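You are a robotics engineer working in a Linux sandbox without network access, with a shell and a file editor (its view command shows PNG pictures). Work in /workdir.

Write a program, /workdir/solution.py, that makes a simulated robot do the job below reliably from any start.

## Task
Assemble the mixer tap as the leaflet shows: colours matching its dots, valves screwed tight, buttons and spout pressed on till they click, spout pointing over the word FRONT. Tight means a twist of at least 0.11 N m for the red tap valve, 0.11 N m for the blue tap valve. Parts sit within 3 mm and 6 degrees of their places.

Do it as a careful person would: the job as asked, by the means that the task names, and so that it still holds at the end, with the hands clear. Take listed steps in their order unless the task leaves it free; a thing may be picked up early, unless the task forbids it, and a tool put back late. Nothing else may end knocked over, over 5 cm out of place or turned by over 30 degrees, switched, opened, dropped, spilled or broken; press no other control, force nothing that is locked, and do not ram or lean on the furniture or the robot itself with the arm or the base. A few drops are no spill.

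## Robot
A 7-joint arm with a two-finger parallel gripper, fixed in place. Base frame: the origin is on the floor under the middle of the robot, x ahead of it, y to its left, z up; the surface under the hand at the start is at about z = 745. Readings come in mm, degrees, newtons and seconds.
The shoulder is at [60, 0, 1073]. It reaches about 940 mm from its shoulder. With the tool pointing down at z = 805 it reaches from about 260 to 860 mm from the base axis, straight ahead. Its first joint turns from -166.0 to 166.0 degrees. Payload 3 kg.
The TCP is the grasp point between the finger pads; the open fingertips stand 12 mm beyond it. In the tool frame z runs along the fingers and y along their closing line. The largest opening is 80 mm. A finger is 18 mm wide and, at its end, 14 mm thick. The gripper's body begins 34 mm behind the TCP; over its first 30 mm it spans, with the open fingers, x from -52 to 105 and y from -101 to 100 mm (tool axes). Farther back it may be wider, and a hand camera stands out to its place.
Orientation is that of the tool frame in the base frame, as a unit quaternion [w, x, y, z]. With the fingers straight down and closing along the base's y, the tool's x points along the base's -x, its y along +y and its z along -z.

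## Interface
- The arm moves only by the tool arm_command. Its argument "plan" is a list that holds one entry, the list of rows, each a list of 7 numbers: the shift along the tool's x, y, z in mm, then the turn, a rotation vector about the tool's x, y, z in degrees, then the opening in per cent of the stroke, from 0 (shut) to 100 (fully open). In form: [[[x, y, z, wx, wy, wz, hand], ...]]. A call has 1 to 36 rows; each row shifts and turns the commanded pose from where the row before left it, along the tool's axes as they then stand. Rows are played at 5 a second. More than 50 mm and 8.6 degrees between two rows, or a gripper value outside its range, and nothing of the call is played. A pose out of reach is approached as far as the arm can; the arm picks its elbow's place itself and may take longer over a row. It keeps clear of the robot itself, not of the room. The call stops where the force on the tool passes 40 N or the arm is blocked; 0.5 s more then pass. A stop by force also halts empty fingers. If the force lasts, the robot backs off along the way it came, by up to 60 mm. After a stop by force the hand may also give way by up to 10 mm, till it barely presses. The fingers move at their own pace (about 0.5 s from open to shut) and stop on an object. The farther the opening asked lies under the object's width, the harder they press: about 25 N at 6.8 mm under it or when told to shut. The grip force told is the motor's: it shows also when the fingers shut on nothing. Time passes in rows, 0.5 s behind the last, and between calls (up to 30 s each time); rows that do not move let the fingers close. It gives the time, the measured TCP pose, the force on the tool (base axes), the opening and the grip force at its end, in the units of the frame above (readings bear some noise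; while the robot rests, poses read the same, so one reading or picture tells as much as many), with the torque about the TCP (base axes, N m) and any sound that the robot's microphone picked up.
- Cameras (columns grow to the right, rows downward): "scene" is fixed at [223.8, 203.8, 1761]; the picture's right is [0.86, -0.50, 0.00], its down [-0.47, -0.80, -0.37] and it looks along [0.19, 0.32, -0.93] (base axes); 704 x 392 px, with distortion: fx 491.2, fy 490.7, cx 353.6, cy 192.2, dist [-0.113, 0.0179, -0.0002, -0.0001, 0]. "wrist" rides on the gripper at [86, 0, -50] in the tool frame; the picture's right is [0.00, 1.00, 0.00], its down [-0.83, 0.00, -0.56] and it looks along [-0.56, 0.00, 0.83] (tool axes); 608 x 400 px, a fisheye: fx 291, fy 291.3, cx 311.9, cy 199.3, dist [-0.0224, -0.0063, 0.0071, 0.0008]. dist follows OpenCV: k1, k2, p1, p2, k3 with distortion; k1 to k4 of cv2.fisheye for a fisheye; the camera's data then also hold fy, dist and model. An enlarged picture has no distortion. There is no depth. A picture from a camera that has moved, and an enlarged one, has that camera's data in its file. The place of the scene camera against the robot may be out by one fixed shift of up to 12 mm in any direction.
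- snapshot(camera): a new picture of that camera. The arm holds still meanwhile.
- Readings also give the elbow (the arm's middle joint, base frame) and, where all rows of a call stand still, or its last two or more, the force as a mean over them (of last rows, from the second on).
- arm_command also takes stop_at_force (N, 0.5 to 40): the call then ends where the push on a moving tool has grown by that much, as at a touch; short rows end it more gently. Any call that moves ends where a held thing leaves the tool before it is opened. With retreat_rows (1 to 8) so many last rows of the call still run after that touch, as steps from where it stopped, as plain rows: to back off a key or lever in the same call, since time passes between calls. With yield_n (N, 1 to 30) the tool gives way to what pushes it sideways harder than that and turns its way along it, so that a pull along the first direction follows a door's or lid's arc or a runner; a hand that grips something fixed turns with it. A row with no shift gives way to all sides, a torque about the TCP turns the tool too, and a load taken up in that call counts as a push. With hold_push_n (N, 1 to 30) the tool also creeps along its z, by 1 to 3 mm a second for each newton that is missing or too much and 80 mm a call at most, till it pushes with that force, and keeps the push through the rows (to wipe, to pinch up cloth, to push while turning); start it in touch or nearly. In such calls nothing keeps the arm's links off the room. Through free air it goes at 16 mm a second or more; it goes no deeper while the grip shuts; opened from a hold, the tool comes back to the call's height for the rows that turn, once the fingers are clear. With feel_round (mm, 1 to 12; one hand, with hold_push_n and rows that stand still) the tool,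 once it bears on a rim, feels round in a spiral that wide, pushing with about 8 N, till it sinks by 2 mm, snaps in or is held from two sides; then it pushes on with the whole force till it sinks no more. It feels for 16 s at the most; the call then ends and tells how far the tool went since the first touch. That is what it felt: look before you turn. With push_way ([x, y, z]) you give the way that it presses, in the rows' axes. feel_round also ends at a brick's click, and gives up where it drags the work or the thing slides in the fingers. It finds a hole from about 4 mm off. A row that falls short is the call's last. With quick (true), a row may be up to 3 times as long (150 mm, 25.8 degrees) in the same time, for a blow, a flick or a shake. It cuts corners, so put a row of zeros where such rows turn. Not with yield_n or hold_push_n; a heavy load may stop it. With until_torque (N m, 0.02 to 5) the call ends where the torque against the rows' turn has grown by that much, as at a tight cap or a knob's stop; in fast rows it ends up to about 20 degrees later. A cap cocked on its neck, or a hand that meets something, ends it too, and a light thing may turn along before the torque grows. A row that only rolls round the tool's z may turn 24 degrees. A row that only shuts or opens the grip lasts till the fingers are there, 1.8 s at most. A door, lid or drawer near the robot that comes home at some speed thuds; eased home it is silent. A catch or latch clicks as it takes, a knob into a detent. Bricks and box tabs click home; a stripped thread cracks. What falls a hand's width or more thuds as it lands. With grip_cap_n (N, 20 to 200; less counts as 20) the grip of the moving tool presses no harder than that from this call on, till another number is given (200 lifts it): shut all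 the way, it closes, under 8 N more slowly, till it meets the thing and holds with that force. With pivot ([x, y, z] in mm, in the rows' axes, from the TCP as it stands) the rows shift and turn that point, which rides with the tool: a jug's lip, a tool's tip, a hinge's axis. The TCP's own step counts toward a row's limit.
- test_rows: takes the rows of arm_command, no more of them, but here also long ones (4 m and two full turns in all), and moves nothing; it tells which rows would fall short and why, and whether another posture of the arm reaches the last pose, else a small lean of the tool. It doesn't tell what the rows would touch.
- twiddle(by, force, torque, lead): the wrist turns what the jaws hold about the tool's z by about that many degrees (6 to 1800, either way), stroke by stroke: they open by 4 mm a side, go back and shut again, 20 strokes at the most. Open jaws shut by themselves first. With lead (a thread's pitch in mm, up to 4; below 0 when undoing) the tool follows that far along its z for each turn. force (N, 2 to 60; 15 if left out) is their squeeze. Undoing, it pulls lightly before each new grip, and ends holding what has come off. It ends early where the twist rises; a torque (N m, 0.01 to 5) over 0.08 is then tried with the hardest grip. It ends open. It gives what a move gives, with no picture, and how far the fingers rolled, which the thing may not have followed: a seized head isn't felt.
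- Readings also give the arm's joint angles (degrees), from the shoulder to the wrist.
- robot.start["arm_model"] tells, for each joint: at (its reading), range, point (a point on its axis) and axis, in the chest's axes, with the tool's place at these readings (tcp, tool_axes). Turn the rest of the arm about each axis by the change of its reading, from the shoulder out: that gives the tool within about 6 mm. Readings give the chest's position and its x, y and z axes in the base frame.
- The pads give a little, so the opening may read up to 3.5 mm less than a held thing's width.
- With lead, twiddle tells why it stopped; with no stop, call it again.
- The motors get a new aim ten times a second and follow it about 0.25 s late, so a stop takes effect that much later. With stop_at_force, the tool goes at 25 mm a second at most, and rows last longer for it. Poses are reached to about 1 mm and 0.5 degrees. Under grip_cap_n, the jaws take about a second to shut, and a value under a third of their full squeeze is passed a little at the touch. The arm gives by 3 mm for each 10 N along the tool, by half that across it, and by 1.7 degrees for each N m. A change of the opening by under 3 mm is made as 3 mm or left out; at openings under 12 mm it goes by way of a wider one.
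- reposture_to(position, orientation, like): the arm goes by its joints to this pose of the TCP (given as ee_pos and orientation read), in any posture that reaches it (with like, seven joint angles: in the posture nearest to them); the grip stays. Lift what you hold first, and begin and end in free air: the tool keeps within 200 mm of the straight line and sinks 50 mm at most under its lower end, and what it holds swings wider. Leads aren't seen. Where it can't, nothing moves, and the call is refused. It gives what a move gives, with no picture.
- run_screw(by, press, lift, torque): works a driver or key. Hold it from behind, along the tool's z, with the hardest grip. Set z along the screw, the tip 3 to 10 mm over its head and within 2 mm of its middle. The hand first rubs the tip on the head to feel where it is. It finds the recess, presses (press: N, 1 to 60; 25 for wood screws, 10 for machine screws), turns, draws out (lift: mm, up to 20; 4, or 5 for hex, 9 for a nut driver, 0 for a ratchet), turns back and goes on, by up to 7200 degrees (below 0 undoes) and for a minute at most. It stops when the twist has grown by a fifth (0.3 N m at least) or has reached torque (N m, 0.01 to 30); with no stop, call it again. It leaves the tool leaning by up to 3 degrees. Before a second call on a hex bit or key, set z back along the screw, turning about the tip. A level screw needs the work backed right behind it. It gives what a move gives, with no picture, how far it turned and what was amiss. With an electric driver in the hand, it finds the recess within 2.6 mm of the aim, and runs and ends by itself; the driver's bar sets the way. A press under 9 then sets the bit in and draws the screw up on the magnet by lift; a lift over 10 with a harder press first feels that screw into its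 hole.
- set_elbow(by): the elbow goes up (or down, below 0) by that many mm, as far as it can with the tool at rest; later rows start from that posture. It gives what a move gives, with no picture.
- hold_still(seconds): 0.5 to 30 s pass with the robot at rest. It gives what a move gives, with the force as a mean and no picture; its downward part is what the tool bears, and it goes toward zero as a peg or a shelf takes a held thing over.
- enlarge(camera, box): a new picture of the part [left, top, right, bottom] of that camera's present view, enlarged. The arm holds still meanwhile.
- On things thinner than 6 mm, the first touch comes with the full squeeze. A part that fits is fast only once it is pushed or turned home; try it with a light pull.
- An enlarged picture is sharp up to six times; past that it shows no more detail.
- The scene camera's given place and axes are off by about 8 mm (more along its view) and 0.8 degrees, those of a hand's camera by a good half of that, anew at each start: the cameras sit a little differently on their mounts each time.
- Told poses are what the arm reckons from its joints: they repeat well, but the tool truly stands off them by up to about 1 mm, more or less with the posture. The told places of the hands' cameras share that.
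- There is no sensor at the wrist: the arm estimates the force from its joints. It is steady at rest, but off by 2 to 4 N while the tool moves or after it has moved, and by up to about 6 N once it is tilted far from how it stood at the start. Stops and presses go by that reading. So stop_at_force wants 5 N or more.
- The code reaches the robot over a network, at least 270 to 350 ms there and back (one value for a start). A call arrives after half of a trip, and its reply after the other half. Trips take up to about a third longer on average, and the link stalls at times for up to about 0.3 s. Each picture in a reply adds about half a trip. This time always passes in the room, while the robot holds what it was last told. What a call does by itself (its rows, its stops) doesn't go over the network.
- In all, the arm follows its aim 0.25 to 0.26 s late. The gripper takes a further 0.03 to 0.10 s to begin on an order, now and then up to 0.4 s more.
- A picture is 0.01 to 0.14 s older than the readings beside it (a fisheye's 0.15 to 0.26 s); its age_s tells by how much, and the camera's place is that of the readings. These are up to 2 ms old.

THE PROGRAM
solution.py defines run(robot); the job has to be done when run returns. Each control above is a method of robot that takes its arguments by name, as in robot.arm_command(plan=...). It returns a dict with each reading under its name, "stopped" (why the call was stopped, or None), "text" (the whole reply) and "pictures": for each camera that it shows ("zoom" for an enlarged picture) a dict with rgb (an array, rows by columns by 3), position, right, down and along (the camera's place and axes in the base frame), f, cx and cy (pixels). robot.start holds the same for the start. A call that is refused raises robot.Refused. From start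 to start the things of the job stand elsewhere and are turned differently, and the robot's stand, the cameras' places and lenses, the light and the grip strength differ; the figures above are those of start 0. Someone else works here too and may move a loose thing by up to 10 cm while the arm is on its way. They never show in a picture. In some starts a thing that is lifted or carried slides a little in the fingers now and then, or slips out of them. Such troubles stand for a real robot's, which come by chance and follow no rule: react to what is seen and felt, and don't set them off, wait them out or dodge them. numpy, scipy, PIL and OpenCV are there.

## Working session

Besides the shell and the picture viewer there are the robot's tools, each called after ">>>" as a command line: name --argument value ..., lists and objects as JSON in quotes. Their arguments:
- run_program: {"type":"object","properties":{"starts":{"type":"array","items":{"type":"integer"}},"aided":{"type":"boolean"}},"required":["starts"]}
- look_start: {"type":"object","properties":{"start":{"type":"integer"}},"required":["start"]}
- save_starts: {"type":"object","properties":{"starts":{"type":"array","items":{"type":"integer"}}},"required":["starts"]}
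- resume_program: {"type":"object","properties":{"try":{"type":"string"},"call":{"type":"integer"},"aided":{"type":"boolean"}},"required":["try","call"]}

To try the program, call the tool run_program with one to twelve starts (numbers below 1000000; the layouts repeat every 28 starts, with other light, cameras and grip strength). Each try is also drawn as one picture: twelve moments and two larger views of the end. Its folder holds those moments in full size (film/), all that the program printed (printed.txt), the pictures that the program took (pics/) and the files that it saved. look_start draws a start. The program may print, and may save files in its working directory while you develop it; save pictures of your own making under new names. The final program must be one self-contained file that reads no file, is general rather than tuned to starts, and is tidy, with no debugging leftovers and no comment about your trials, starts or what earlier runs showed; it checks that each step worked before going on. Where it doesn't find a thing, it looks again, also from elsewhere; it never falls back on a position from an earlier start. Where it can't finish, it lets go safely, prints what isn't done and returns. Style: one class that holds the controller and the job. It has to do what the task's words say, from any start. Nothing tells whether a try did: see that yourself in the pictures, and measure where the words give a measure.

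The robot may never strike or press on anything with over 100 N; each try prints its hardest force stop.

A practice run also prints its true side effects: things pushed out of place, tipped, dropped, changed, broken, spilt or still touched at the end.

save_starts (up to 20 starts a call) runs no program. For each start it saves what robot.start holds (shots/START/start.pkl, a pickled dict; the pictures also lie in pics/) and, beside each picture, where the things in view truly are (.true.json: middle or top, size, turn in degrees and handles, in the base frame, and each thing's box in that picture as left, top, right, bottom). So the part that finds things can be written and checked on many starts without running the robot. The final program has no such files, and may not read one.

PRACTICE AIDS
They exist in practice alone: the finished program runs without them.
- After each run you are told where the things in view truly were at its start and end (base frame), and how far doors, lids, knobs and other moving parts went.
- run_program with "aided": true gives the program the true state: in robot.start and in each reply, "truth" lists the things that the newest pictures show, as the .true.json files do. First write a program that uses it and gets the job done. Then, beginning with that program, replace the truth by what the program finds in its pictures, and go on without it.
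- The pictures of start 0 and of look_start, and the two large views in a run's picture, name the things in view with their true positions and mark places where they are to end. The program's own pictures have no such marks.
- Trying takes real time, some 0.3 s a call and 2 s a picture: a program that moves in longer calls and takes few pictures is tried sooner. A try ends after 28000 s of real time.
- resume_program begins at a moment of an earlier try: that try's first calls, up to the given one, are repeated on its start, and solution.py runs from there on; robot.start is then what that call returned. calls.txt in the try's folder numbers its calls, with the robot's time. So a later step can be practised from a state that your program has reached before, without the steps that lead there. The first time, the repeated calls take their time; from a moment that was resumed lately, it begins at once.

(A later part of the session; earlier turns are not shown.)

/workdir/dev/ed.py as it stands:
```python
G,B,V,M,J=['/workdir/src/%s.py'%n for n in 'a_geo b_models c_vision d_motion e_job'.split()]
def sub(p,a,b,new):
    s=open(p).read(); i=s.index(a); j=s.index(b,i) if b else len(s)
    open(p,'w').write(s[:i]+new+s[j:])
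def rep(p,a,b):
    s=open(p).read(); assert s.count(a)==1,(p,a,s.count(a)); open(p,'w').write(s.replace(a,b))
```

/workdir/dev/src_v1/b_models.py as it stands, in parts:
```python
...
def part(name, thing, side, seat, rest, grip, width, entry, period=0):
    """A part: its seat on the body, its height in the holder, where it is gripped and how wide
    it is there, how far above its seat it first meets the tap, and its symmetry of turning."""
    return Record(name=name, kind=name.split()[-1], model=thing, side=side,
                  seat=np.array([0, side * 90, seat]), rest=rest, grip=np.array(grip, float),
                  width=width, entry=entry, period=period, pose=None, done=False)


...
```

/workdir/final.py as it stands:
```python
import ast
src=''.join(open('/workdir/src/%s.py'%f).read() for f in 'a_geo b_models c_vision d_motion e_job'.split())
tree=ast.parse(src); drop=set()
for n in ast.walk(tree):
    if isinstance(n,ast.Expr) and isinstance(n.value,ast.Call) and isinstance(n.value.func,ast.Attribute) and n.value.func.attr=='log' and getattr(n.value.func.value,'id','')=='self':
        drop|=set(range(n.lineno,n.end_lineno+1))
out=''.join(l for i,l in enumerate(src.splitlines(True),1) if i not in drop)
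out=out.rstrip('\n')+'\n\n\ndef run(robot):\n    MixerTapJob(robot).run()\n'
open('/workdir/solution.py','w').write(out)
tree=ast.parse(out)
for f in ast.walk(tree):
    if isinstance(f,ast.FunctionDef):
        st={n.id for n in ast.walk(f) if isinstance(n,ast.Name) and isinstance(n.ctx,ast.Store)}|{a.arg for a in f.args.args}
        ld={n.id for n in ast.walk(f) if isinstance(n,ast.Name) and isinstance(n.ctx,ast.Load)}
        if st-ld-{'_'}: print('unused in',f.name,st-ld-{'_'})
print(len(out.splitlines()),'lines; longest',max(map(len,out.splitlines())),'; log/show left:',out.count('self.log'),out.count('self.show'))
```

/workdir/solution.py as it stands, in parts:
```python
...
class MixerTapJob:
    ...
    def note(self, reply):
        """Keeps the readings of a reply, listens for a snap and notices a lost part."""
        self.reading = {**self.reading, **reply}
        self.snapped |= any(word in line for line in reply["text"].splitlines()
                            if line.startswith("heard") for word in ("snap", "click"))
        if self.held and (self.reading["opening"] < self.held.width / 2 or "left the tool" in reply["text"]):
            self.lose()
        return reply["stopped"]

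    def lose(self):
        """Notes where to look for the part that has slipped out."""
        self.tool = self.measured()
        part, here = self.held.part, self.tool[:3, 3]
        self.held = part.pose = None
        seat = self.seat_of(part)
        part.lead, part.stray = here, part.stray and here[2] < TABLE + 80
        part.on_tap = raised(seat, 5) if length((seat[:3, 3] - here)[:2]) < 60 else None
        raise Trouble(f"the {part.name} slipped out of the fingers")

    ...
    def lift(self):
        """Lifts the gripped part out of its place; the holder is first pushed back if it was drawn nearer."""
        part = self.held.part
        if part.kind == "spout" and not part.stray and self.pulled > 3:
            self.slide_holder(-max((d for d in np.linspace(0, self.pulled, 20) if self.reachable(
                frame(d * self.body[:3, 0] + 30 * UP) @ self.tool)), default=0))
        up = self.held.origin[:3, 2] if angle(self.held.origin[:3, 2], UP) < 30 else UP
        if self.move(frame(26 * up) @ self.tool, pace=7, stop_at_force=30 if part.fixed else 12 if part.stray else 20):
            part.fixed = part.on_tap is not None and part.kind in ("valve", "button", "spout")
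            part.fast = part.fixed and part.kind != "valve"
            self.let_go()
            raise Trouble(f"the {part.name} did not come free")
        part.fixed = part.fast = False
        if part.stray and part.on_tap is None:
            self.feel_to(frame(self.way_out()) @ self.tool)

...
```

```bash
cd /workdir; cat > /tmp/e.py <<'EOF'
exec(open('/workdir/dev/ed.py').read())
rep(J,'''            part.fixed = part.on_tap is not None and part.kind in ("valve", "button", "spout")
''','''            part.fixed = (part.on_tap is not None and part.kind in ("valve", "button", "spout")
                          and not self.heard("pop"))
''')
rep(M,'''        self.snapped |= any(word in line for line in reply["text"].splitlines()
                            if line.startswith("heard") for word in ("snap", "click"))
''','''        self.snapped |= self.heard("snap") or self.heard("click")
''')
rep(M,'''    def lose(self):''','''    def heard(self, sound):
        return any(line.startswith("heard") and sound in line for line in self.reading["text"].splitlines())

    def lose(self):''')
EOF
python3 /tmp/e.py; python3 final.py; python3 dev/lint.py; cp -r src dev/src_v3d; cp solution.py dev/final_v3d.py
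for r in runs/030_* runs/029_*; do echo $r $(stat -c %y $r/v001.pkl | cut -c12-16) $(stat -c %y $r/log.txt | cut -c12-16); done; diff <(cat dev/src_v3c/{d_motion,e_job}.py | grep -v self.log) <(cat src/{d_motion,e_job}.py | grep -v self.log) | grep "^>" | cut -c2-
```

```text
1524 lines; longest 119 ; log/show left: 0 0
unknown self. set()
unused methods set()
unused attrs set()
undefined set()
unused top set()
long lines []
runs/030_start106 01:43 02:12
runs/030_start112 01:42 02:02
runs/030_start113 01:42 03:24
runs/030_start114 01:44 02:08
runs/030_start115 01:44 02:14
runs/030_start116 01:43 02:13
runs/030_start15 01:43 02:16
runs/030_start4 01:42 02:04
runs/029_start104 00:53 01:36
runs/029_start105 00:54 01:15
runs/029_start106 00:54 01:24
runs/029_start107 00:54 01:17
runs/029_start108 00:53 01:16
runs/029_start109 00:54 01:15
runs/029_start110 00:53 01:14
runs/029_start111 00:53 01:15
         self.snapped |= self.heard("snap") or self.heard("click")
     def heard(self, sound):
         return any(line.startswith("heard") and sound in line for line in self.reading["text"].splitlines())
 
     def level(self, *goals):
         """The TCP's height at which it can go through the goals above all that stands on the table."""
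         return TABLE + tallest + 20 + max(map(self.depth, self.path([self.tool, *goals])))
         """The poses by which the tool goes to the goal, or to a safe level over it. With a part in it,
         the hand makes large turns only while it points down, since a leaning wrist would wind up."""
         start, end = plumb(self.tool), plumb(goal)
         winds = (self.held and angle(start[:3, 0], end[:3, 0]) > 60
                  and max(angle(pose[:3, 2], -UP) for pose in (self.tool, goal)) > 30)
         goals = [start, end, goal] if winds else [goal]
         level = self.level(*goals)
         poses = [self.aloft(pose, level) for pose in (self.tool, *goals)]
         half = len(poses) // 2
         poses[half:half] = self.detour(poses[half - 1], poses[half]) if self.held else []
         return poses[bool(poses[0][2, 3] < self.tool[2, 3] + 1):]
     def allowed(self, *goals):
         """Asks the robot whether its joints allow the way through the goals."""
         poses = self.path(goals)
     def can_go(self, goal):
         return self.allowed(*self.route(goal), goal)
 
     def climb(self):
         """Gets the tool high enough for a change of posture, leaning it as the joints need."""
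         leans = [turn(yaw * UP) @ X * lean for lean in (0, 10, 20, 30) for yaw in range(0, 360, 45 if lean else 360)]
         for _ in range(8):
             if self.tool[2, 3] < TABLE + 335:
                 goals = (self.aloft(shifted(self.tool, np.r_[0, 0, 50, lean]), 0) for lean in leans)
                 self.move(next(filter(self.allowed, goals), self.tool), pace=15)
 
         return self.spans(pose) and abs(wrap(heading(plumb(pose)[:3, 0]) - self.bearing(pose[:3, 3]) - 45)) > 11
             self.climb()
     def straighten(self):
         """Brings the arm back to its plain posture if the elbow or the wrist has swung far out."""
         if np.abs(self.reading["joint angles"][2:5:2]).max() > 50:
             self.overview(self.outlook)
 
         rests = (abs(height) < max(5, part.model.size / 18)
                  or 0 < height < 70 and gaps[hull[:, 2] < hull[:, 2].min() + 3].min() < 7)
             if tilt and part.kind == "spout":
                 swivelled = (expected @ frame(axes=turn(yaw * UP)) for yaw in range(0, 360, 4))
                 expected = max(swivelled, key=lambda pose: sum(
                     self.rate(shot, thing, pose, np.zeros((1, 6)), 2.5, cover, share=0.4) for shot in shots))
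                 self.straighten()
                     off = inverse(self.seat_of(part)) @ part.pose
                     seated = length(off[:2, 3]) < 5 and angle(off[:3, 2], UP) < 8
                     part.on_tap = part.pose if seated else None
                     part.fixed, part.fast = part.fixed and seated, part.fast and seated
         if self.move(frame(26 * up) @ self.tool, pace=7, stop_at_force=30 if part.fixed else 12 if part.stray else 20):
             part.fixed = (part.on_tap is not None and part.kind in ("valve", "button", "spout")
                           and not self.heard("pop"))
         part.fixed = part.fast = False
         for leeway in (2, 2.5, 3, 4):
             elif length(turn_of(inverse(self.tool) @ self.carry_pose(0))) < leeway:
         if not part.fixed or part.kind == "spout":
```

```bash
cd /workdir; ls; wc -l solution.py; cmp solution.py dev/final_v3d.py && echo same; python3 dev/lint.py; head -60 solution.py
```

```text
dev
drop.sh
final.py
lg.sh
mk.sh
mont.py
pics
runs
shots
show.sh
solution.py
src
start0
1524 solution.py
same
unknown self. set()
unused methods set()
unused attrs set()
undefined set()
unused top set()
long lines []
"""Assembles the mixer tap: valves, shrouds, cross handles, buttons, spout.

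Things are found by fitting the outlines of small 3-D models to pictures of the
wrist camera. Lengths are in mm, angles in degrees, poses are 4 x 4 matrices.
"""
from itertools import chain, product
from types import SimpleNamespace as Record

import cv2
import numpy as np
from scipy import ndimage
from scipy.optimize import least_squares
from scipy.spatial import cKDTree
from scipy.spatial.transform import Rotation

X, Y, UP = np.eye(3)
inverse = np.linalg.inv


def length(v):
    return np.linalg.norm(v, axis=-1)


def unit(v):
    return v / np.maximum(length(v), 1e-9)[..., None]


def turn(vector):
    return Rotation.from_rotvec(vector, degrees=True).as_matrix()


def turn_of(matrix):
    return Rotation.from_matrix(matrix[:3, :3]).as_rotvec(degrees=True)


def swing(a, b):
    """The shortest turn that takes direction a to direction b, as a vector."""
    return unit(np.cross(a, b)) * angle(a, b)


def angle(a, b):
    return np.degrees(np.arccos(np.clip(a @ b, -1, 1)))


def heading(v):
    return np.degrees(np.arctan2(v[1], v[0]))


def wrap(degrees, period=360):
    return (degrees + period / 2) % period - period / 2


def frame(at=(0, 0, 0), axes=np.eye(3)):
    pose = np.eye(4)
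    pose[:3, :3], pose[:3, 3] = axes, at
    return pose


def put(pose, points):
    return np.asarray(points, float) @ pose[:3, :3].T + pose[:3, 3]
```

>>> run_program --starts '[120,121,122,123,124,125,126,127,128,129]' --aided false

```text
start 120: the program ran to its end; ended at 795 s after 268 calls; force stops 0; side effects: none; picture: runs/034_start120/film.png
truly, at the start (base frame, mm): tap shroud middle [209.0, 749.0, 784.0], turned -37.0 degrees; cross handle middle [679.0, 240.0, 781.0], turned -45.0 degrees; tap shroud middle [145.0, 797.0, 784.0], turned -37.0 degrees; cross handle middle [746.0, 308.0, 781.0], turned -45.0 degrees; red tap valve middle [170.0, 697.0, 788.0], turned -37.0 degrees; red index button middle [181.0, 845.0, 778.0], turned -37.0 degrees; blue tap valve middle [106.0, 745.0, 788.0], turned -37.0 degrees; blue index button middle [245.0, 797.0, 778.0], turned -37.0 degrees; tap spout middle [653.0, 349.0, 819.0], turned -45.0 degrees; valve holder middle [174.0, 769.0, 758.0], turned -37.0 degrees
truly, at the end (base frame, mm): tap shroud middle [530.0, 410.0, 820.0], turned -71.0 degrees; cross handle middle [403.0, 537.0, 842.0], turned 45.0 degrees; tap shroud middle [403.0, 537.0, 820.0], turned -75.0 degrees; cross handle middle [531.0, 411.0, 842.0], turned 45.0 degrees; red index button middle [403.0, 537.0, 858.0], turned -74.0 degrees; blue index button middle [530.0, 410.0, 858.0], turned -69.0 degrees; tap spout middle [419.0, 427.0, 862.0], turned -45.0 degrees; tap body middle [467.0, 474.0, 780.0], turned -45.0 degrees; mixer tap leaflet middle [668.0, 639.0, 878.0], turned -46.0 degrees; spout holder middle [689.0, 315.0, 781.0], turned -45.0 degrees
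truly, parts that move: vice handle turns from 0 (shut) to 4900 (open) degrees: 0 at the start, 0 to 0 on the way, 0 at the end; vice jaw slides from -2 (shut) to 55 (open) mm: -2 at the start, -2 to -2 on the way, -2 at the end
The tap is assembled.

start 121: the program ran to its end; ended at 847 s after 279 calls; force stops 0; side effects: none; picture: runs/034_start121/film.png
truly, at the start (base frame, mm): tap shroud middle [342.0, 641.0, 784.0], turned -47.0 degrees; cross handle middle [785.0, 134.0, 781.0], turned -45.0 degrees; tap shroud middle [288.0, 700.0, 784.0], turned -47.0 degrees; cross handle middle [852.0, 201.0, 781.0], turned -45.0 degrees; red tap valve middle [294.0, 597.0, 788.0], turned -47.0 degrees; red index button middle [332.0, 741.0, 778.0], turned -47.0 degrees; blue tap valve middle [240.0, 656.0, 788.0], turned -47.0 degrees; blue index button middle [386.0, 682.0, 778.0], turned -47.0 degrees; tap spout middle [759.0, 243.0, 819.0], turned -45.0 degrees; valve holder middle [311.0, 667.0, 758.0], turned -47.0 degrees; tap body middle [573.0, 368.0, 780.0], turned -45.0 degrees
truly, at the end (base frame, mm): tap shroud middle [510.0, 431.0, 820.0], turned -68.0 degrees; cross handle middle [509.0, 431.0, 842.0], turned 45.0 degrees; tap shroud middle [636.0, 304.0, 820.0], turned -75.0 degrees; cross handle middle [636.0, 304.0, 842.0], turned 45.0 degrees; red index button middle [509.0, 431.0, 858.0], turned -72.0 degrees; blue index button middle [636.0, 304.0, 858.0], turned -59.0 degrees; tap spout middle [526.0, 321.0, 862.0], turned -45.0 degrees; tap body middle [573.0, 368.0, 780.0], turned -45.0 degrees; mixer tap leaflet middle [760.0, 571.0, 878.0], turned -45.0 degrees; spout holder middle [792.0, 212.0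, 781.0], turned -48.0 degrees
truly, parts that move: vice handle turns from 0 (shut) to 4900 (open) degrees: 0 at the start, 0 to 0 on the way, 0 at the end; vice jaw slides from -2 (shut) to 55 (open) mm: -2 at the start, -2 to -2 on the way, -2 at the end
The tap is assembled.

start 122: the program ran to its end; ended at 1143 s after 375 calls; force stops 0; side effects: none; picture: runs/034_start122/film.png
truly, at the start (base frame, mm): tap shroud middle [357.0, 704.0, 784.0], turned -43.0 degrees; cross handle middle [785.0, 205.0, 781.0], turned -45.0 degrees; tap shroud middle [298.0, 759.0, 784.0], turned -43.0 degrees; cross handle middle [852.0, 272.0, 781.0], turned -45.0 degrees; red tap valve middle [312.0, 656.0, 788.0], turned -43.0 degrees; red index button middle [340.0, 802.0, 778.0], turned -43.0 degrees; blue tap valve middle [254.0, 711.0, 788.0], turned -43.0 degrees; blue index button middle [398.0, 747.0, 778.0], turned -43.0 degrees; tap spout middle [759.0, 314.0, 819.0], turned -45.0 degrees
truly, at the end (base frame, mm): tap shroud middle [508.0, 501.0, 820.0], turned -74.0 degrees; cross handle middle [509.0, 501.0, 842.0], turned 45.0 degrees; tap shroud middle [636.0, 374.0, 820.0], turned -13.0 degrees; cross handle middle [636.0, 375.0, 842.0], turned 45.0 degrees; red index button middle [509.0, 502.0, 858.0], turned -68.0 degrees; blue index button middle [636.0, 374.0, 858.0], turned -62.0 degrees; tap spout middle [526.0, 391.0, 862.0], turned -45.0 degrees; tap body middle [572.0, 438.0, 780.0], turned -45.0 degrees; mixer tap leaflet middle [723.0, 673.0, 878.0], turned -45.0 degrees; spout holder middle [787.0, 283.0, 781.0], turned -51.0 degrees
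truly, parts that move: vice handle turns from 0 (shut) to 4900 (open) degrees: 0 at the start, 0 to 0 on the way, 0 at the end; vice jaw slides from -2 (shut) to 55 (open) mm: -2 at the start, -2 to -2 on the way, -2 at the end
Trying again: the red side's shroud is not where it was seen.
Trying again: the blue side's shroud slipped out of the fingers.
Trying again: the blue side's shroud slipped out of the fingers.
The tap is assembled.

start 123: the program ran to its end; ended at 873 s after 283 calls; force stops 0; side effects: none; picture: runs/034_start123/film.png
truly, at the start (base frame, mm): tap shroud middle [254.0, 720.0, 784.0], turned -40.0 degrees; cross handle middle [748.0, 184.0, 781.0], turned -46.0 degrees; tap shroud middle [193.0, 772.0, 784.0], turned -40.0 degrees; cross handle middle [817.0, 250.0, 781.0], turned -46.0 degrees; red tap valve middle [211.0, 671.0, 788.0], turned -40.0 degrees; red index button middle [232.0, 818.0, 778.0], turned -40.0 degrees; blue tap valve middle [150.0, 723.0, 788.0], turned -40.0 degrees; blue index button middle [292.0, 766.0, 778.0], turned -40.0 degrees; tap spout middle [725.0, 294.0, 819.0], turned -46.0 degrees
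truly, at the end (base frame, mm): tap shroud middle [438.0, 502.0, 820.0], turned -70.0 degrees; cross handle middle [438.0, 502.0, 842.0], turned 45.0 degrees; tap shroud middle [565.0, 374.0, 820.0], turned -76.0 degrees; cross handle middle [565.0, 374.0, 842.0], turned 44.0 degrees; red index button middle [438.0, 502.0, 858.0], turned -74.0 degrees; blue index button middle [566.0, 375.0, 858.0], turned -68.0 degrees; tap spout middle [455.0, 391.0, 862.0], turned -45.0 degrees; tap body middle [502.0, 438.0, 780.0], turned -45.0 degrees; mixer tap leaflet middle [687.0, 656.0, 878.0], turned -37.0 degrees; spout holder middle [760.0, 259.0, 781.0], turned -46.0 degrees
truly, parts that move: vice handle turns from 0 (shut) to 4900 (open) degrees: 0 at the start, 0 to 0 on the way, 0 at the end; vice jaw slides from -2 (shut) to 55 (open) mm: -2 at the start, -2 to -2 on the way, -2 at the end
Trying again: the holder can't be drawn nearer.
The tap is assembled.

start 124: the program ran to its end; ended at 1038 s after 337 calls; force stops 0; side effects: none; picture: runs/034_start124/film.png
truly, at the start (base frame, mm): tap shroud middle [357.0, 586.0, 784.0], turned -44.0 degrees; cross handle middle [820.0, 99.0, 781.0], turned -45.0 degrees; tap shroud middle [299.0, 642.0, 784.0], turned -44.0 degrees; cross handle middle [887.0, 166.0, 781.0], turned -45.0 degrees; red tap valve middle [312.0, 539.0, 788.0], turned -44.0 degrees; red index button middle [341.0, 685.0, 778.0], turned -44.0 degrees; blue tap valve middle [254.0, 595.0, 788.0], turned -44.0 degrees; blue index button middle [399.0, 629.0, 778.0], turned -44.0 degrees; tap spout middle [795.0, 208.0, 819.0], turned -45.0 degrees; tap body middle [608.0, 332.0, 780.0], turned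 -45.0 degrees; valve holder middle [325.0, 610.0, 758.0], turned -44.0 degrees
truly, at the end (base frame, mm): tap shroud middle [671.0, 269.0, 820.0], turned -62.0 degrees; cross handle middle [545.0, 396.0, 842.0], turned 135.0 degrees; tap shroud middle [544.0, 396.0, 820.0], turned -68.0 degrees; cross handle middle [671.0, 268.0, 842.0], turned 45.0 degrees; red index button middle [544.0, 396.0, 858.0], turned -60.0 degrees; blue index button middle [672.0, 269.0, 858.0], turned -60.0 degrees; tap spout middle [562.0, 285.0, 862.0], turned -44.0 degrees; tap body middle [608.0, 332.0, 780.0], turned -45.0 degrees; mixer tap leaflet middle [753.0, 560.0, 878.0], turned -47.0 degrees; spout holder middle [821.0, 179.0, 781.0], turned -52.0 degrees
truly, parts that move: vice handle turns from 0 (shut) to 4900 (open) degrees: 0 at the start, 0 to 0 on the way, 0 at the end; vice jaw slides from -2 (shut) to 55 (open) mm: -2 at the start, -2 to -2 on the way, -2 at the end
Trying again: the blue valve slipped out of the fingers.
Trying again: the red side's handle slipped out of the fingers.
The tap is assembled.

start 125: the program ran to its end; ended at 863 s after 286 calls; force stops 0; side effects: none; picture: runs/034_start125/film.png
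truly, at the start (base frame, mm): tap shroud middle [342.0, 637.0, 784.0], turned -44.0 degrees; cross handle middle [814.0, 122.0, 781.0], turned -49.0 degrees; tap shroud middle [285.0, 692.0, 784.0], turned -44.0 degrees; cross handle middle [886.0, 185.0, 781.0], turned -49.0 degrees; red tap valve middle [297.0, 590.0, 788.0], turned -44.0 degrees; red index button middle [327.0, 735.0, 778.0], turned -44.0 degrees; blue tap valve middle [239.0, 646.0, 788.0], turned -44.0 degrees; blue index button middle [384.0, 680.0, 778.0], turned -44.0 degrees; tap spout middle [796.0, 233.0, 819.0], turned -49.0 degrees; tap body middle [573.0, 368.0, 780.0], turned -45.0 degrees
truly, at the end (base frame, mm): tap shroud middle [509.0, 431.0, 820.0], turned -68.0 degrees; cross handle middle [509.0, 431.0, 842.0], turned 45.0 degrees; tap shroud middle [636.0, 304.0, 820.0], turned -71.0 degrees; cross handle middle [637.0, 304.0, 842.0], turned 45.0 degrees; red index button middle [509.0, 431.0, 858.0], turned -68.0 degrees; blue index button middle [636.0, 304.0, 858.0], turned -59.0 degrees; tap spout middle [526.0, 320.0, 862.0], turned -45.0 degrees; tap body middle [573.0, 368.0, 780.0], turned -45.0 degrees; mixer tap leaflet middle [703.0, 611.0, 878.0], turned -38.0 degrees; spout holder middle [821.0, 199.0, 781.0], turned -56.0 degrees
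truly, parts that move: vice handle turns from 0 (shut) to 4900 (open) degrees: 0 at the start, 0 to 0 on the way, 0 at the end; vice jaw slides from -2 (shut) to 55 (open) mm: -2 at the start, -2 to -2 on the way, -2 at the end
Trying again: the red side's shroud is not where it was seen.
The tap is assembled.

start 126: the program ran to its end; ended at 1041 s after 338 calls; force stops 0; side effects: none; picture: runs/034_start126/film.png
truly, at the start (base frame, mm): tap shroud middle [366.0, 585.0, 784.0], turned -44.0 degrees; cross handle middle [820.0, 99.0, 781.0], turned -45.0 degrees; tap shroud middle [308.0, 640.0, 784.0], turned -44.0 degrees; cross handle middle [887.0, 166.0, 781.0], turned -45.0 degrees; red tap valve middle [320.0, 538.0, 788.0], turned -44.0 degrees; red index button middle [349.0, 684.0, 778.0], turned -44.0 degrees; blue tap valve middle [263.0, 593.0, 788.0], turned -44.0 degrees; blue index button middle [407.0, 628.0, 778.0], turned -44.0 degrees; tap spout middle [795.0, 208.0, 819.0], turned -45.0 degrees; tap body middle [608.0, 332.0, 780.0], turned -45.0 degrees; valve holder middle [333.0, 609.0, 758.0], turned -44.0 degrees
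truly, at the end (base frame, mm): tap shroud middle [544.0, 396.0, 820.0], turned -61.0 degrees; cross handle middle [544.0, 396.0, 842.0], turned 135.0 degrees; tap shroud middle [671.0, 269.0, 820.0], turned -57.0 degrees; cross handle middle [671.0, 269.0, 842.0], turned 45.0 degrees; red index button middle [544.0, 396.0, 858.0], turned -67.0 degrees; blue index button middle [671.0, 269.0, 858.0], turned -60.0 degrees; tap spout middle [561.0, 286.0, 862.0], turned -45.0 degrees; tap body middle [608.0, 332.0, 780.0], turned -45.0 degrees; mixer tap leaflet middle [830.0, 497.0, 878.0], turned -40.0 degrees; spout holder middle [822.0, 178.0, 781.0], turned -54.0 degrees
truly, parts that move: vice handle turns from 0 (shut) to 4900 (open) degrees: 0 at the start, 0 to 0 on the way, 0 at the end; vice jaw slides from -2 (shut) to 55 (open) mm: -2 at the start, -2 to -2 on the way, -2 at the end
Trying again: the blue side's shroud slipped out of the fingers.
Trying again: the blue side's shroud slipped out of the fingers.
Trying again: the red side's handle slipped out of the fingers.
The tap is assembled.

start 127: the program ran to its end; ended at 850 s after 280 calls; force stops 0; side effects: none; picture: runs/034_start127/film.png
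truly, at the start (base frame, mm): tap shroud middle [743.0, 229.0, 784.0], turned -81.0 degrees; cross handle middle [700.0, -460.0, 781.0], turned -90.0 degrees; tap shroud middle [730.0, 308.0, 784.0], turned -81.0 degrees; cross handle middle [795.0, -460.0, 781.0], turned -90.0 degrees; red tap valve middle [679.0, 219.0, 788.0], turned -81.0 degrees; red index button middle [790.0, 318.0, 778.0], turned -81.0 degrees; blue tap valve middle [666.0, 298.0, 788.0], turned -81.0 degrees; blue index button middle [803.0, 239.0, 778.0], turned -81.0 degrees; tap spout middle [759.0, -365.0, 819.0], turned -90.0 degrees; tap body middle [715.0, -145.0, 780.0], turned -90.0 degrees; valve holder middle [732.0, 268.0, 758.0], turned -81.0 degrees
truly, at the end (base frame, mm): tap shroud middle [714.0, -55.0, 820.0], turned -100.0 degrees; cross handle middle [714.0, -55.0, 842.0], turned 0.0 degrees; tap shroud middle [714.0, -235.0, 820.0], turned -105.0 degrees; cross handle middle [714.0, -235.0, 842.0], turned -1.0 degrees; red index button middle [715.0, -55.0, 858.0], turned -105.0 degrees; blue index button middle [715.0, -235.0, 858.0], turned -100.0 degrees; tap spout middle [649.0, -145.0, 862.0], turned -90.0 degrees; tap body middle [715.0, -145.0, 780.0], turned -90.0 degrees; mixer tap leaflet middle [983.0, -119.0, 878.0], turned -93.0 degrees; spout holder middle [743.0, -401.0, 781.0], turned -101.0 degrees
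truly, parts that move: vice handle turns from 0 (shut) to 4900 (open) degrees: 0 at the start, 0 to 0 on the way, 0 at the end; vice jaw slides from -2 (shut) to 55 (open) mm: -2 at the start, -2 to -2 on the way, -2 at the end
The tap is assembled.

start 128: the program ran to its end; ended at 850 s after 280 calls; force stops 0; side effects: none; picture: runs/034_start128/film.png
truly, at the start (base frame, mm): tap shroud middle [328.0, 646.0, 784.0], turned -44.0 degrees; cross handle middle [785.0, 134.0, 781.0], turned -45.0 degrees; tap shroud middle [271.0, 702.0, 784.0], turned -44.0 degrees; cross handle middle [852.0, 201.0, 781.0], turned -45.0 degrees; red tap valve middle [282.0, 599.0, 788.0], turned -44.0 degrees; red index button middle [313.0, 744.0, 778.0], turned -44.0 degrees; blue tap valve middle [225.0, 655.0, 788.0], turned -44.0 degrees; blue index button middle [370.0, 689.0, 778.0], turned -44.0 degrees; tap spout middle [759.0, 243.0, 819.0], turned -45.0 degrees; tap body middle [573.0, 368.0, 780.0], turned -45.0 degrees
truly, at the end (base frame, mm): tap shroud middle [508.0, 431.0, 820.0], turned -66.0 degrees; cross handle middle [509.0, 431.0, 842.0], turned 45.0 degrees; tap shroud middle [636.0, 303.0, 820.0], turned -73.0 degrees; cross handle middle [636.0, 304.0, 842.0], turned 45.0 degrees; red index button middle [509.0, 431.0, 858.0], turned -70.0 degrees; blue index button middle [636.0, 304.0, 858.0], turned -64.0 degrees; tap spout middle [526.0, 320.0, 862.0], turned -45.0 degrees; tap body middle [573.0, 367.0, 780.0], turned -45.0 degrees; mixer tap leaflet middle [680.0, 614.0, 878.0], turned -43.0 degrees; spout holder middle [790.0, 210.0, 781.0], turned -48.0 degrees
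truly, parts that move: vice handle turns from 0 (shut) to 4900 (open) degrees: 0 at the start, 0 to 0 on the way, 0 at the end; vice jaw slides from -2 (shut) to 55 (open) mm: -2 at the start, -2 to -2 on the way, -2 at the end
The tap is assembled.

start 129: the program ran to its end; ended at 929 s after 314 calls; force stops 0; side effects: none; picture: runs/034_start129/film.png
truly, at the start (base frame, mm): tap shroud middle [311.0, 670.0, 784.0], turned -47.0 degrees; cross handle middle [750.0, 170.0, 781.0], turned -45.0 degrees; tap shroud middle [256.0, 728.0, 784.0], turned -47.0 degrees; cross handle middle [817.0, 237.0, 781.0], turned -45.0 degrees; red tap valve middle [263.0, 625.0, 788.0], turned -47.0 degrees; red index button middle [300.0, 769.0, 778.0], turned -47.0 degrees; blue tap valve middle [209.0, 684.0, 788.0], turned -47.0 degrees; blue index button middle [355.0, 710.0, 778.0], turned -47.0 degrees; tap spout middle [724.0, 278.0, 819.0], turned -45.0 degrees
truly, at the end (base frame, mm): tap shroud middle [474.0, 466.0, 820.0], turned -92.0 degrees; cross handle middle [474.0, 467.0, 842.0], turned 45.0 degrees; tap shroud middle [601.0, 339.0, 820.0], turned -77.0 degrees; cross handle middle [601.0, 339.0, 842.0], turned 45.0 degrees; red index button middle [474.0, 467.0, 858.0], turned -74.0 degrees; blue index button middle [601.0, 339.0, 858.0], turned -67.0 degrees; tap spout middle [491.0, 356.0, 862.0], turned -45.0 degrees; tap body middle [537.0, 403.0, 780.0], turned -45.0 degrees; mixer tap leaflet middle [758.0, 568.0, 878.0], turned -48.0 degrees; spout holder middle [758.0, 245.0, 781.0], turned -46.0 degrees
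truly, parts that move: vice handle turns from 0 (shut) to 4900 (open) degrees: 0 at the start, 0 to 0 on the way, 0 at the end; vice jaw slides from -2 (shut) to 55 (open) mm: -2 at the start, -2 to -2 on the way, -2 at the end
Trying again: the red valve slipped out of the fingers.
Trying again: the red side's shroud slipped out of the fingers.
The tap is assembled.
```

View /workdir/runs/034_start122/film.png

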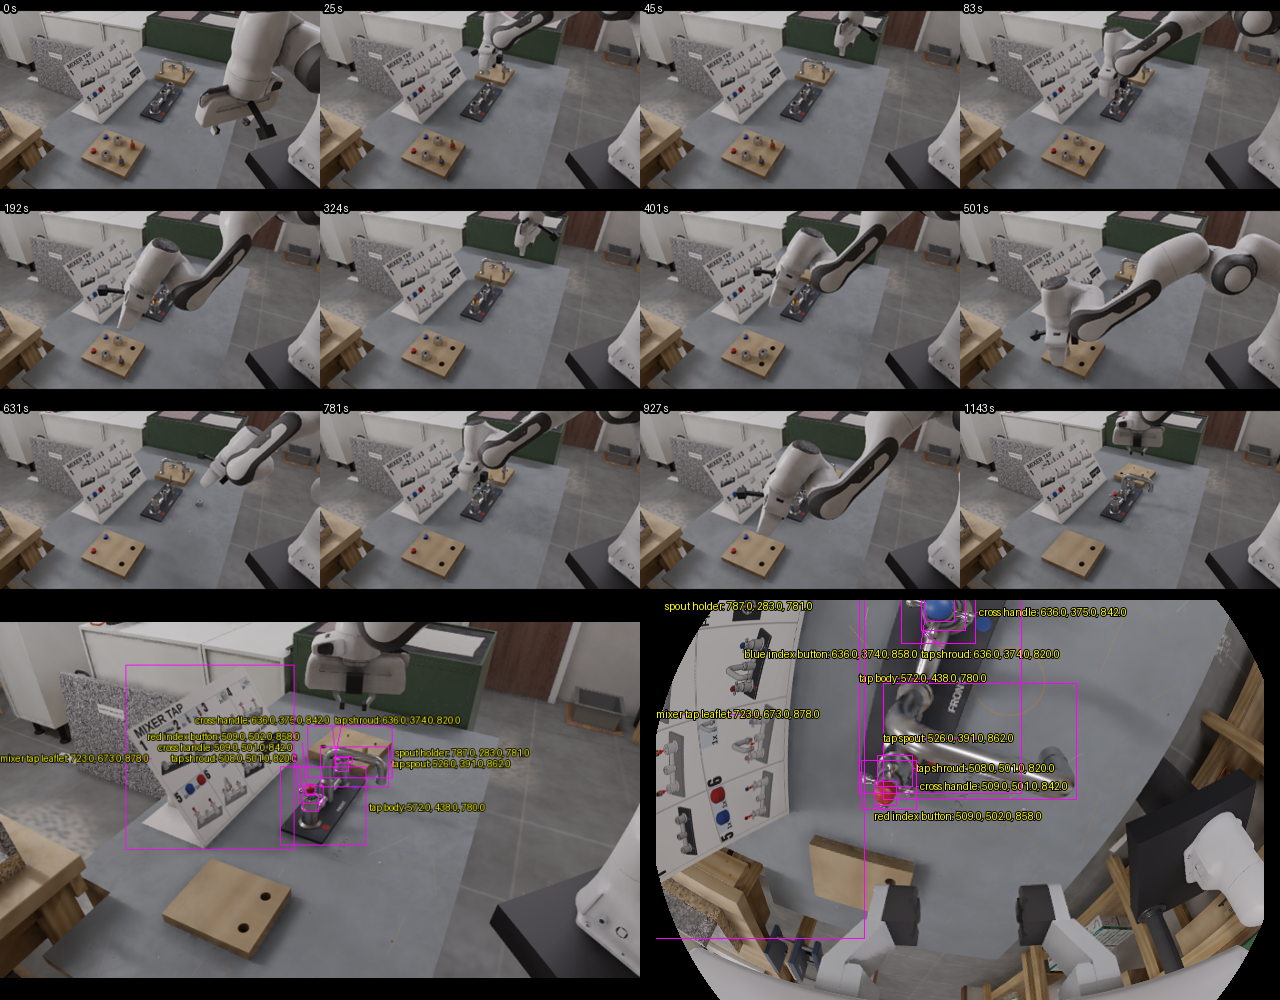

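```bash
cd /workdir; ls runs/034_start122 runs/034_start122/film; ls runs/034_start122/pics | head -20; ls runs/034_start122/pics | wc -l; head -20 runs/034_start122/calls.txt | cut -c1-250
```

```text
runs/034_start122:
calls.txt
film
film.png
pics
printed.txt
solution.py

runs/034_start122/film:
00_0s.png
01_25s.png
02_45s.png
03_83s.png
04_192s.png
05_324s.png
06_401s.png
07_501s.png
08_631s.png
09_781s.png
10_927s.png
11_1143s.png
000_scene.json
000_scene.png
000_wrist.json
000_wrist.png
002_wrist.json
002_wrist.png
005_zoom.json
005_zoom.png
006_zoom.json
006_zoom.png
008_zoom.json
008_zoom.png
011_zoom.json
011_zoom.png
014_zoom.json
014_zoom.png
016_zoom.json
016_zoom.png
019_zoom.json
019_zoom.png
184
1 3.0 s arm_command
2 3.3 s snapshot
3 7.8 s arm_command
4 8.2 s enlarge
5 8.8 s enlarge
6 12.8 s arm_command
7 13.1 s enlarge
8 17.0 s arm_command
9 17.3 s enlarge
10 19.6 s arm_command
11 20.0 s enlarge
12 22.4 s arm_command
13 22.8 s enlarge
14 25.1 s arm_command
15 25.4 s enlarge
16 33.3 s arm_command
17 33.6 s snapshot
18 38.7 s arm_command
19 40.8 s reposture_to
20 41.2 s snapshot
```

```bash
cd /workdir; python3 - <<'E'
from PIL import Image, ImageDraw
import glob
tiles=[]
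for s in range(120,130):
    f=sorted(glob.glob(f'runs/034_start{s}/film/*.png'))[-1]
    im=Image.open(f).convert('RGB')
    print(s,f,im.size, sorted(glob.glob(f'runs/034_start{s}/pics/*.png'))[-2:])
    w,h=im.size
    d=ImageDraw.Draw(im); d.text((5,5),str(s),fill='yellow')
    tiles.append(im)
w,h=tiles[0].size
M=Image.new('RGB',(w*3,h*4))
for i,t in enumerate(tiles): M.paste(t,((i%3)*w,(i//3)*h))
M.save('pics/end034.png'); print(M.size)
E
```

```text
120 runs/034_start120/film/11_795s.png (640, 400) ['runs/034_start120/pics/301_zoom.png', 'runs/034_start120/pics/303_zoom.png']
121 runs/034_start121/film/11_847s.png (640, 400) ['runs/034_start121/pics/312_zoom.png', 'runs/034_start121/pics/314_zoom.png']
122 runs/034_start122/film/11_1143s.png (640, 400) ['runs/034_start122/pics/412_zoom.png', 'runs/034_start122/pics/414_zoom.png']
123 runs/034_start123/film/11_873s.png (640, 400) ['runs/034_start123/pics/316_zoom.png', 'runs/034_start123/pics/318_zoom.png']
124 runs/034_start124/film/11_1038s.png (640, 400) ['runs/034_start124/pics/375_zoom.png', 'runs/034_start124/pics/377_zoom.png']
125 runs/034_start125/film/11_863s.png (640, 400) ['runs/034_start125/pics/321_zoom.png', 'runs/034_start125/pics/323_zoom.png']
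126 runs/034_start126/film/11_1041s.png (640, 400) ['runs/034_start126/pics/375_zoom.png', 'runs/034_start126/pics/377_zoom.png']
127 runs/034_start127/film/11_850s.png (640, 400) ['runs/034_start127/pics/313_zoom.png', 'runs/034_start127/pics/315_zoom.png']
128 runs/034_start128/film/11_850s.png (640, 400) ['runs/034_start128/pics/314_zoom.png', 'runs/034_start128/pics/316_zoom.png']
129 runs/034_start129/film/11_929s.png (640, 400) ['runs/034_start129/pics/350_zoom.png', 'runs/034_start129/pics/352_zoom.png']
(1920, 1600)
```

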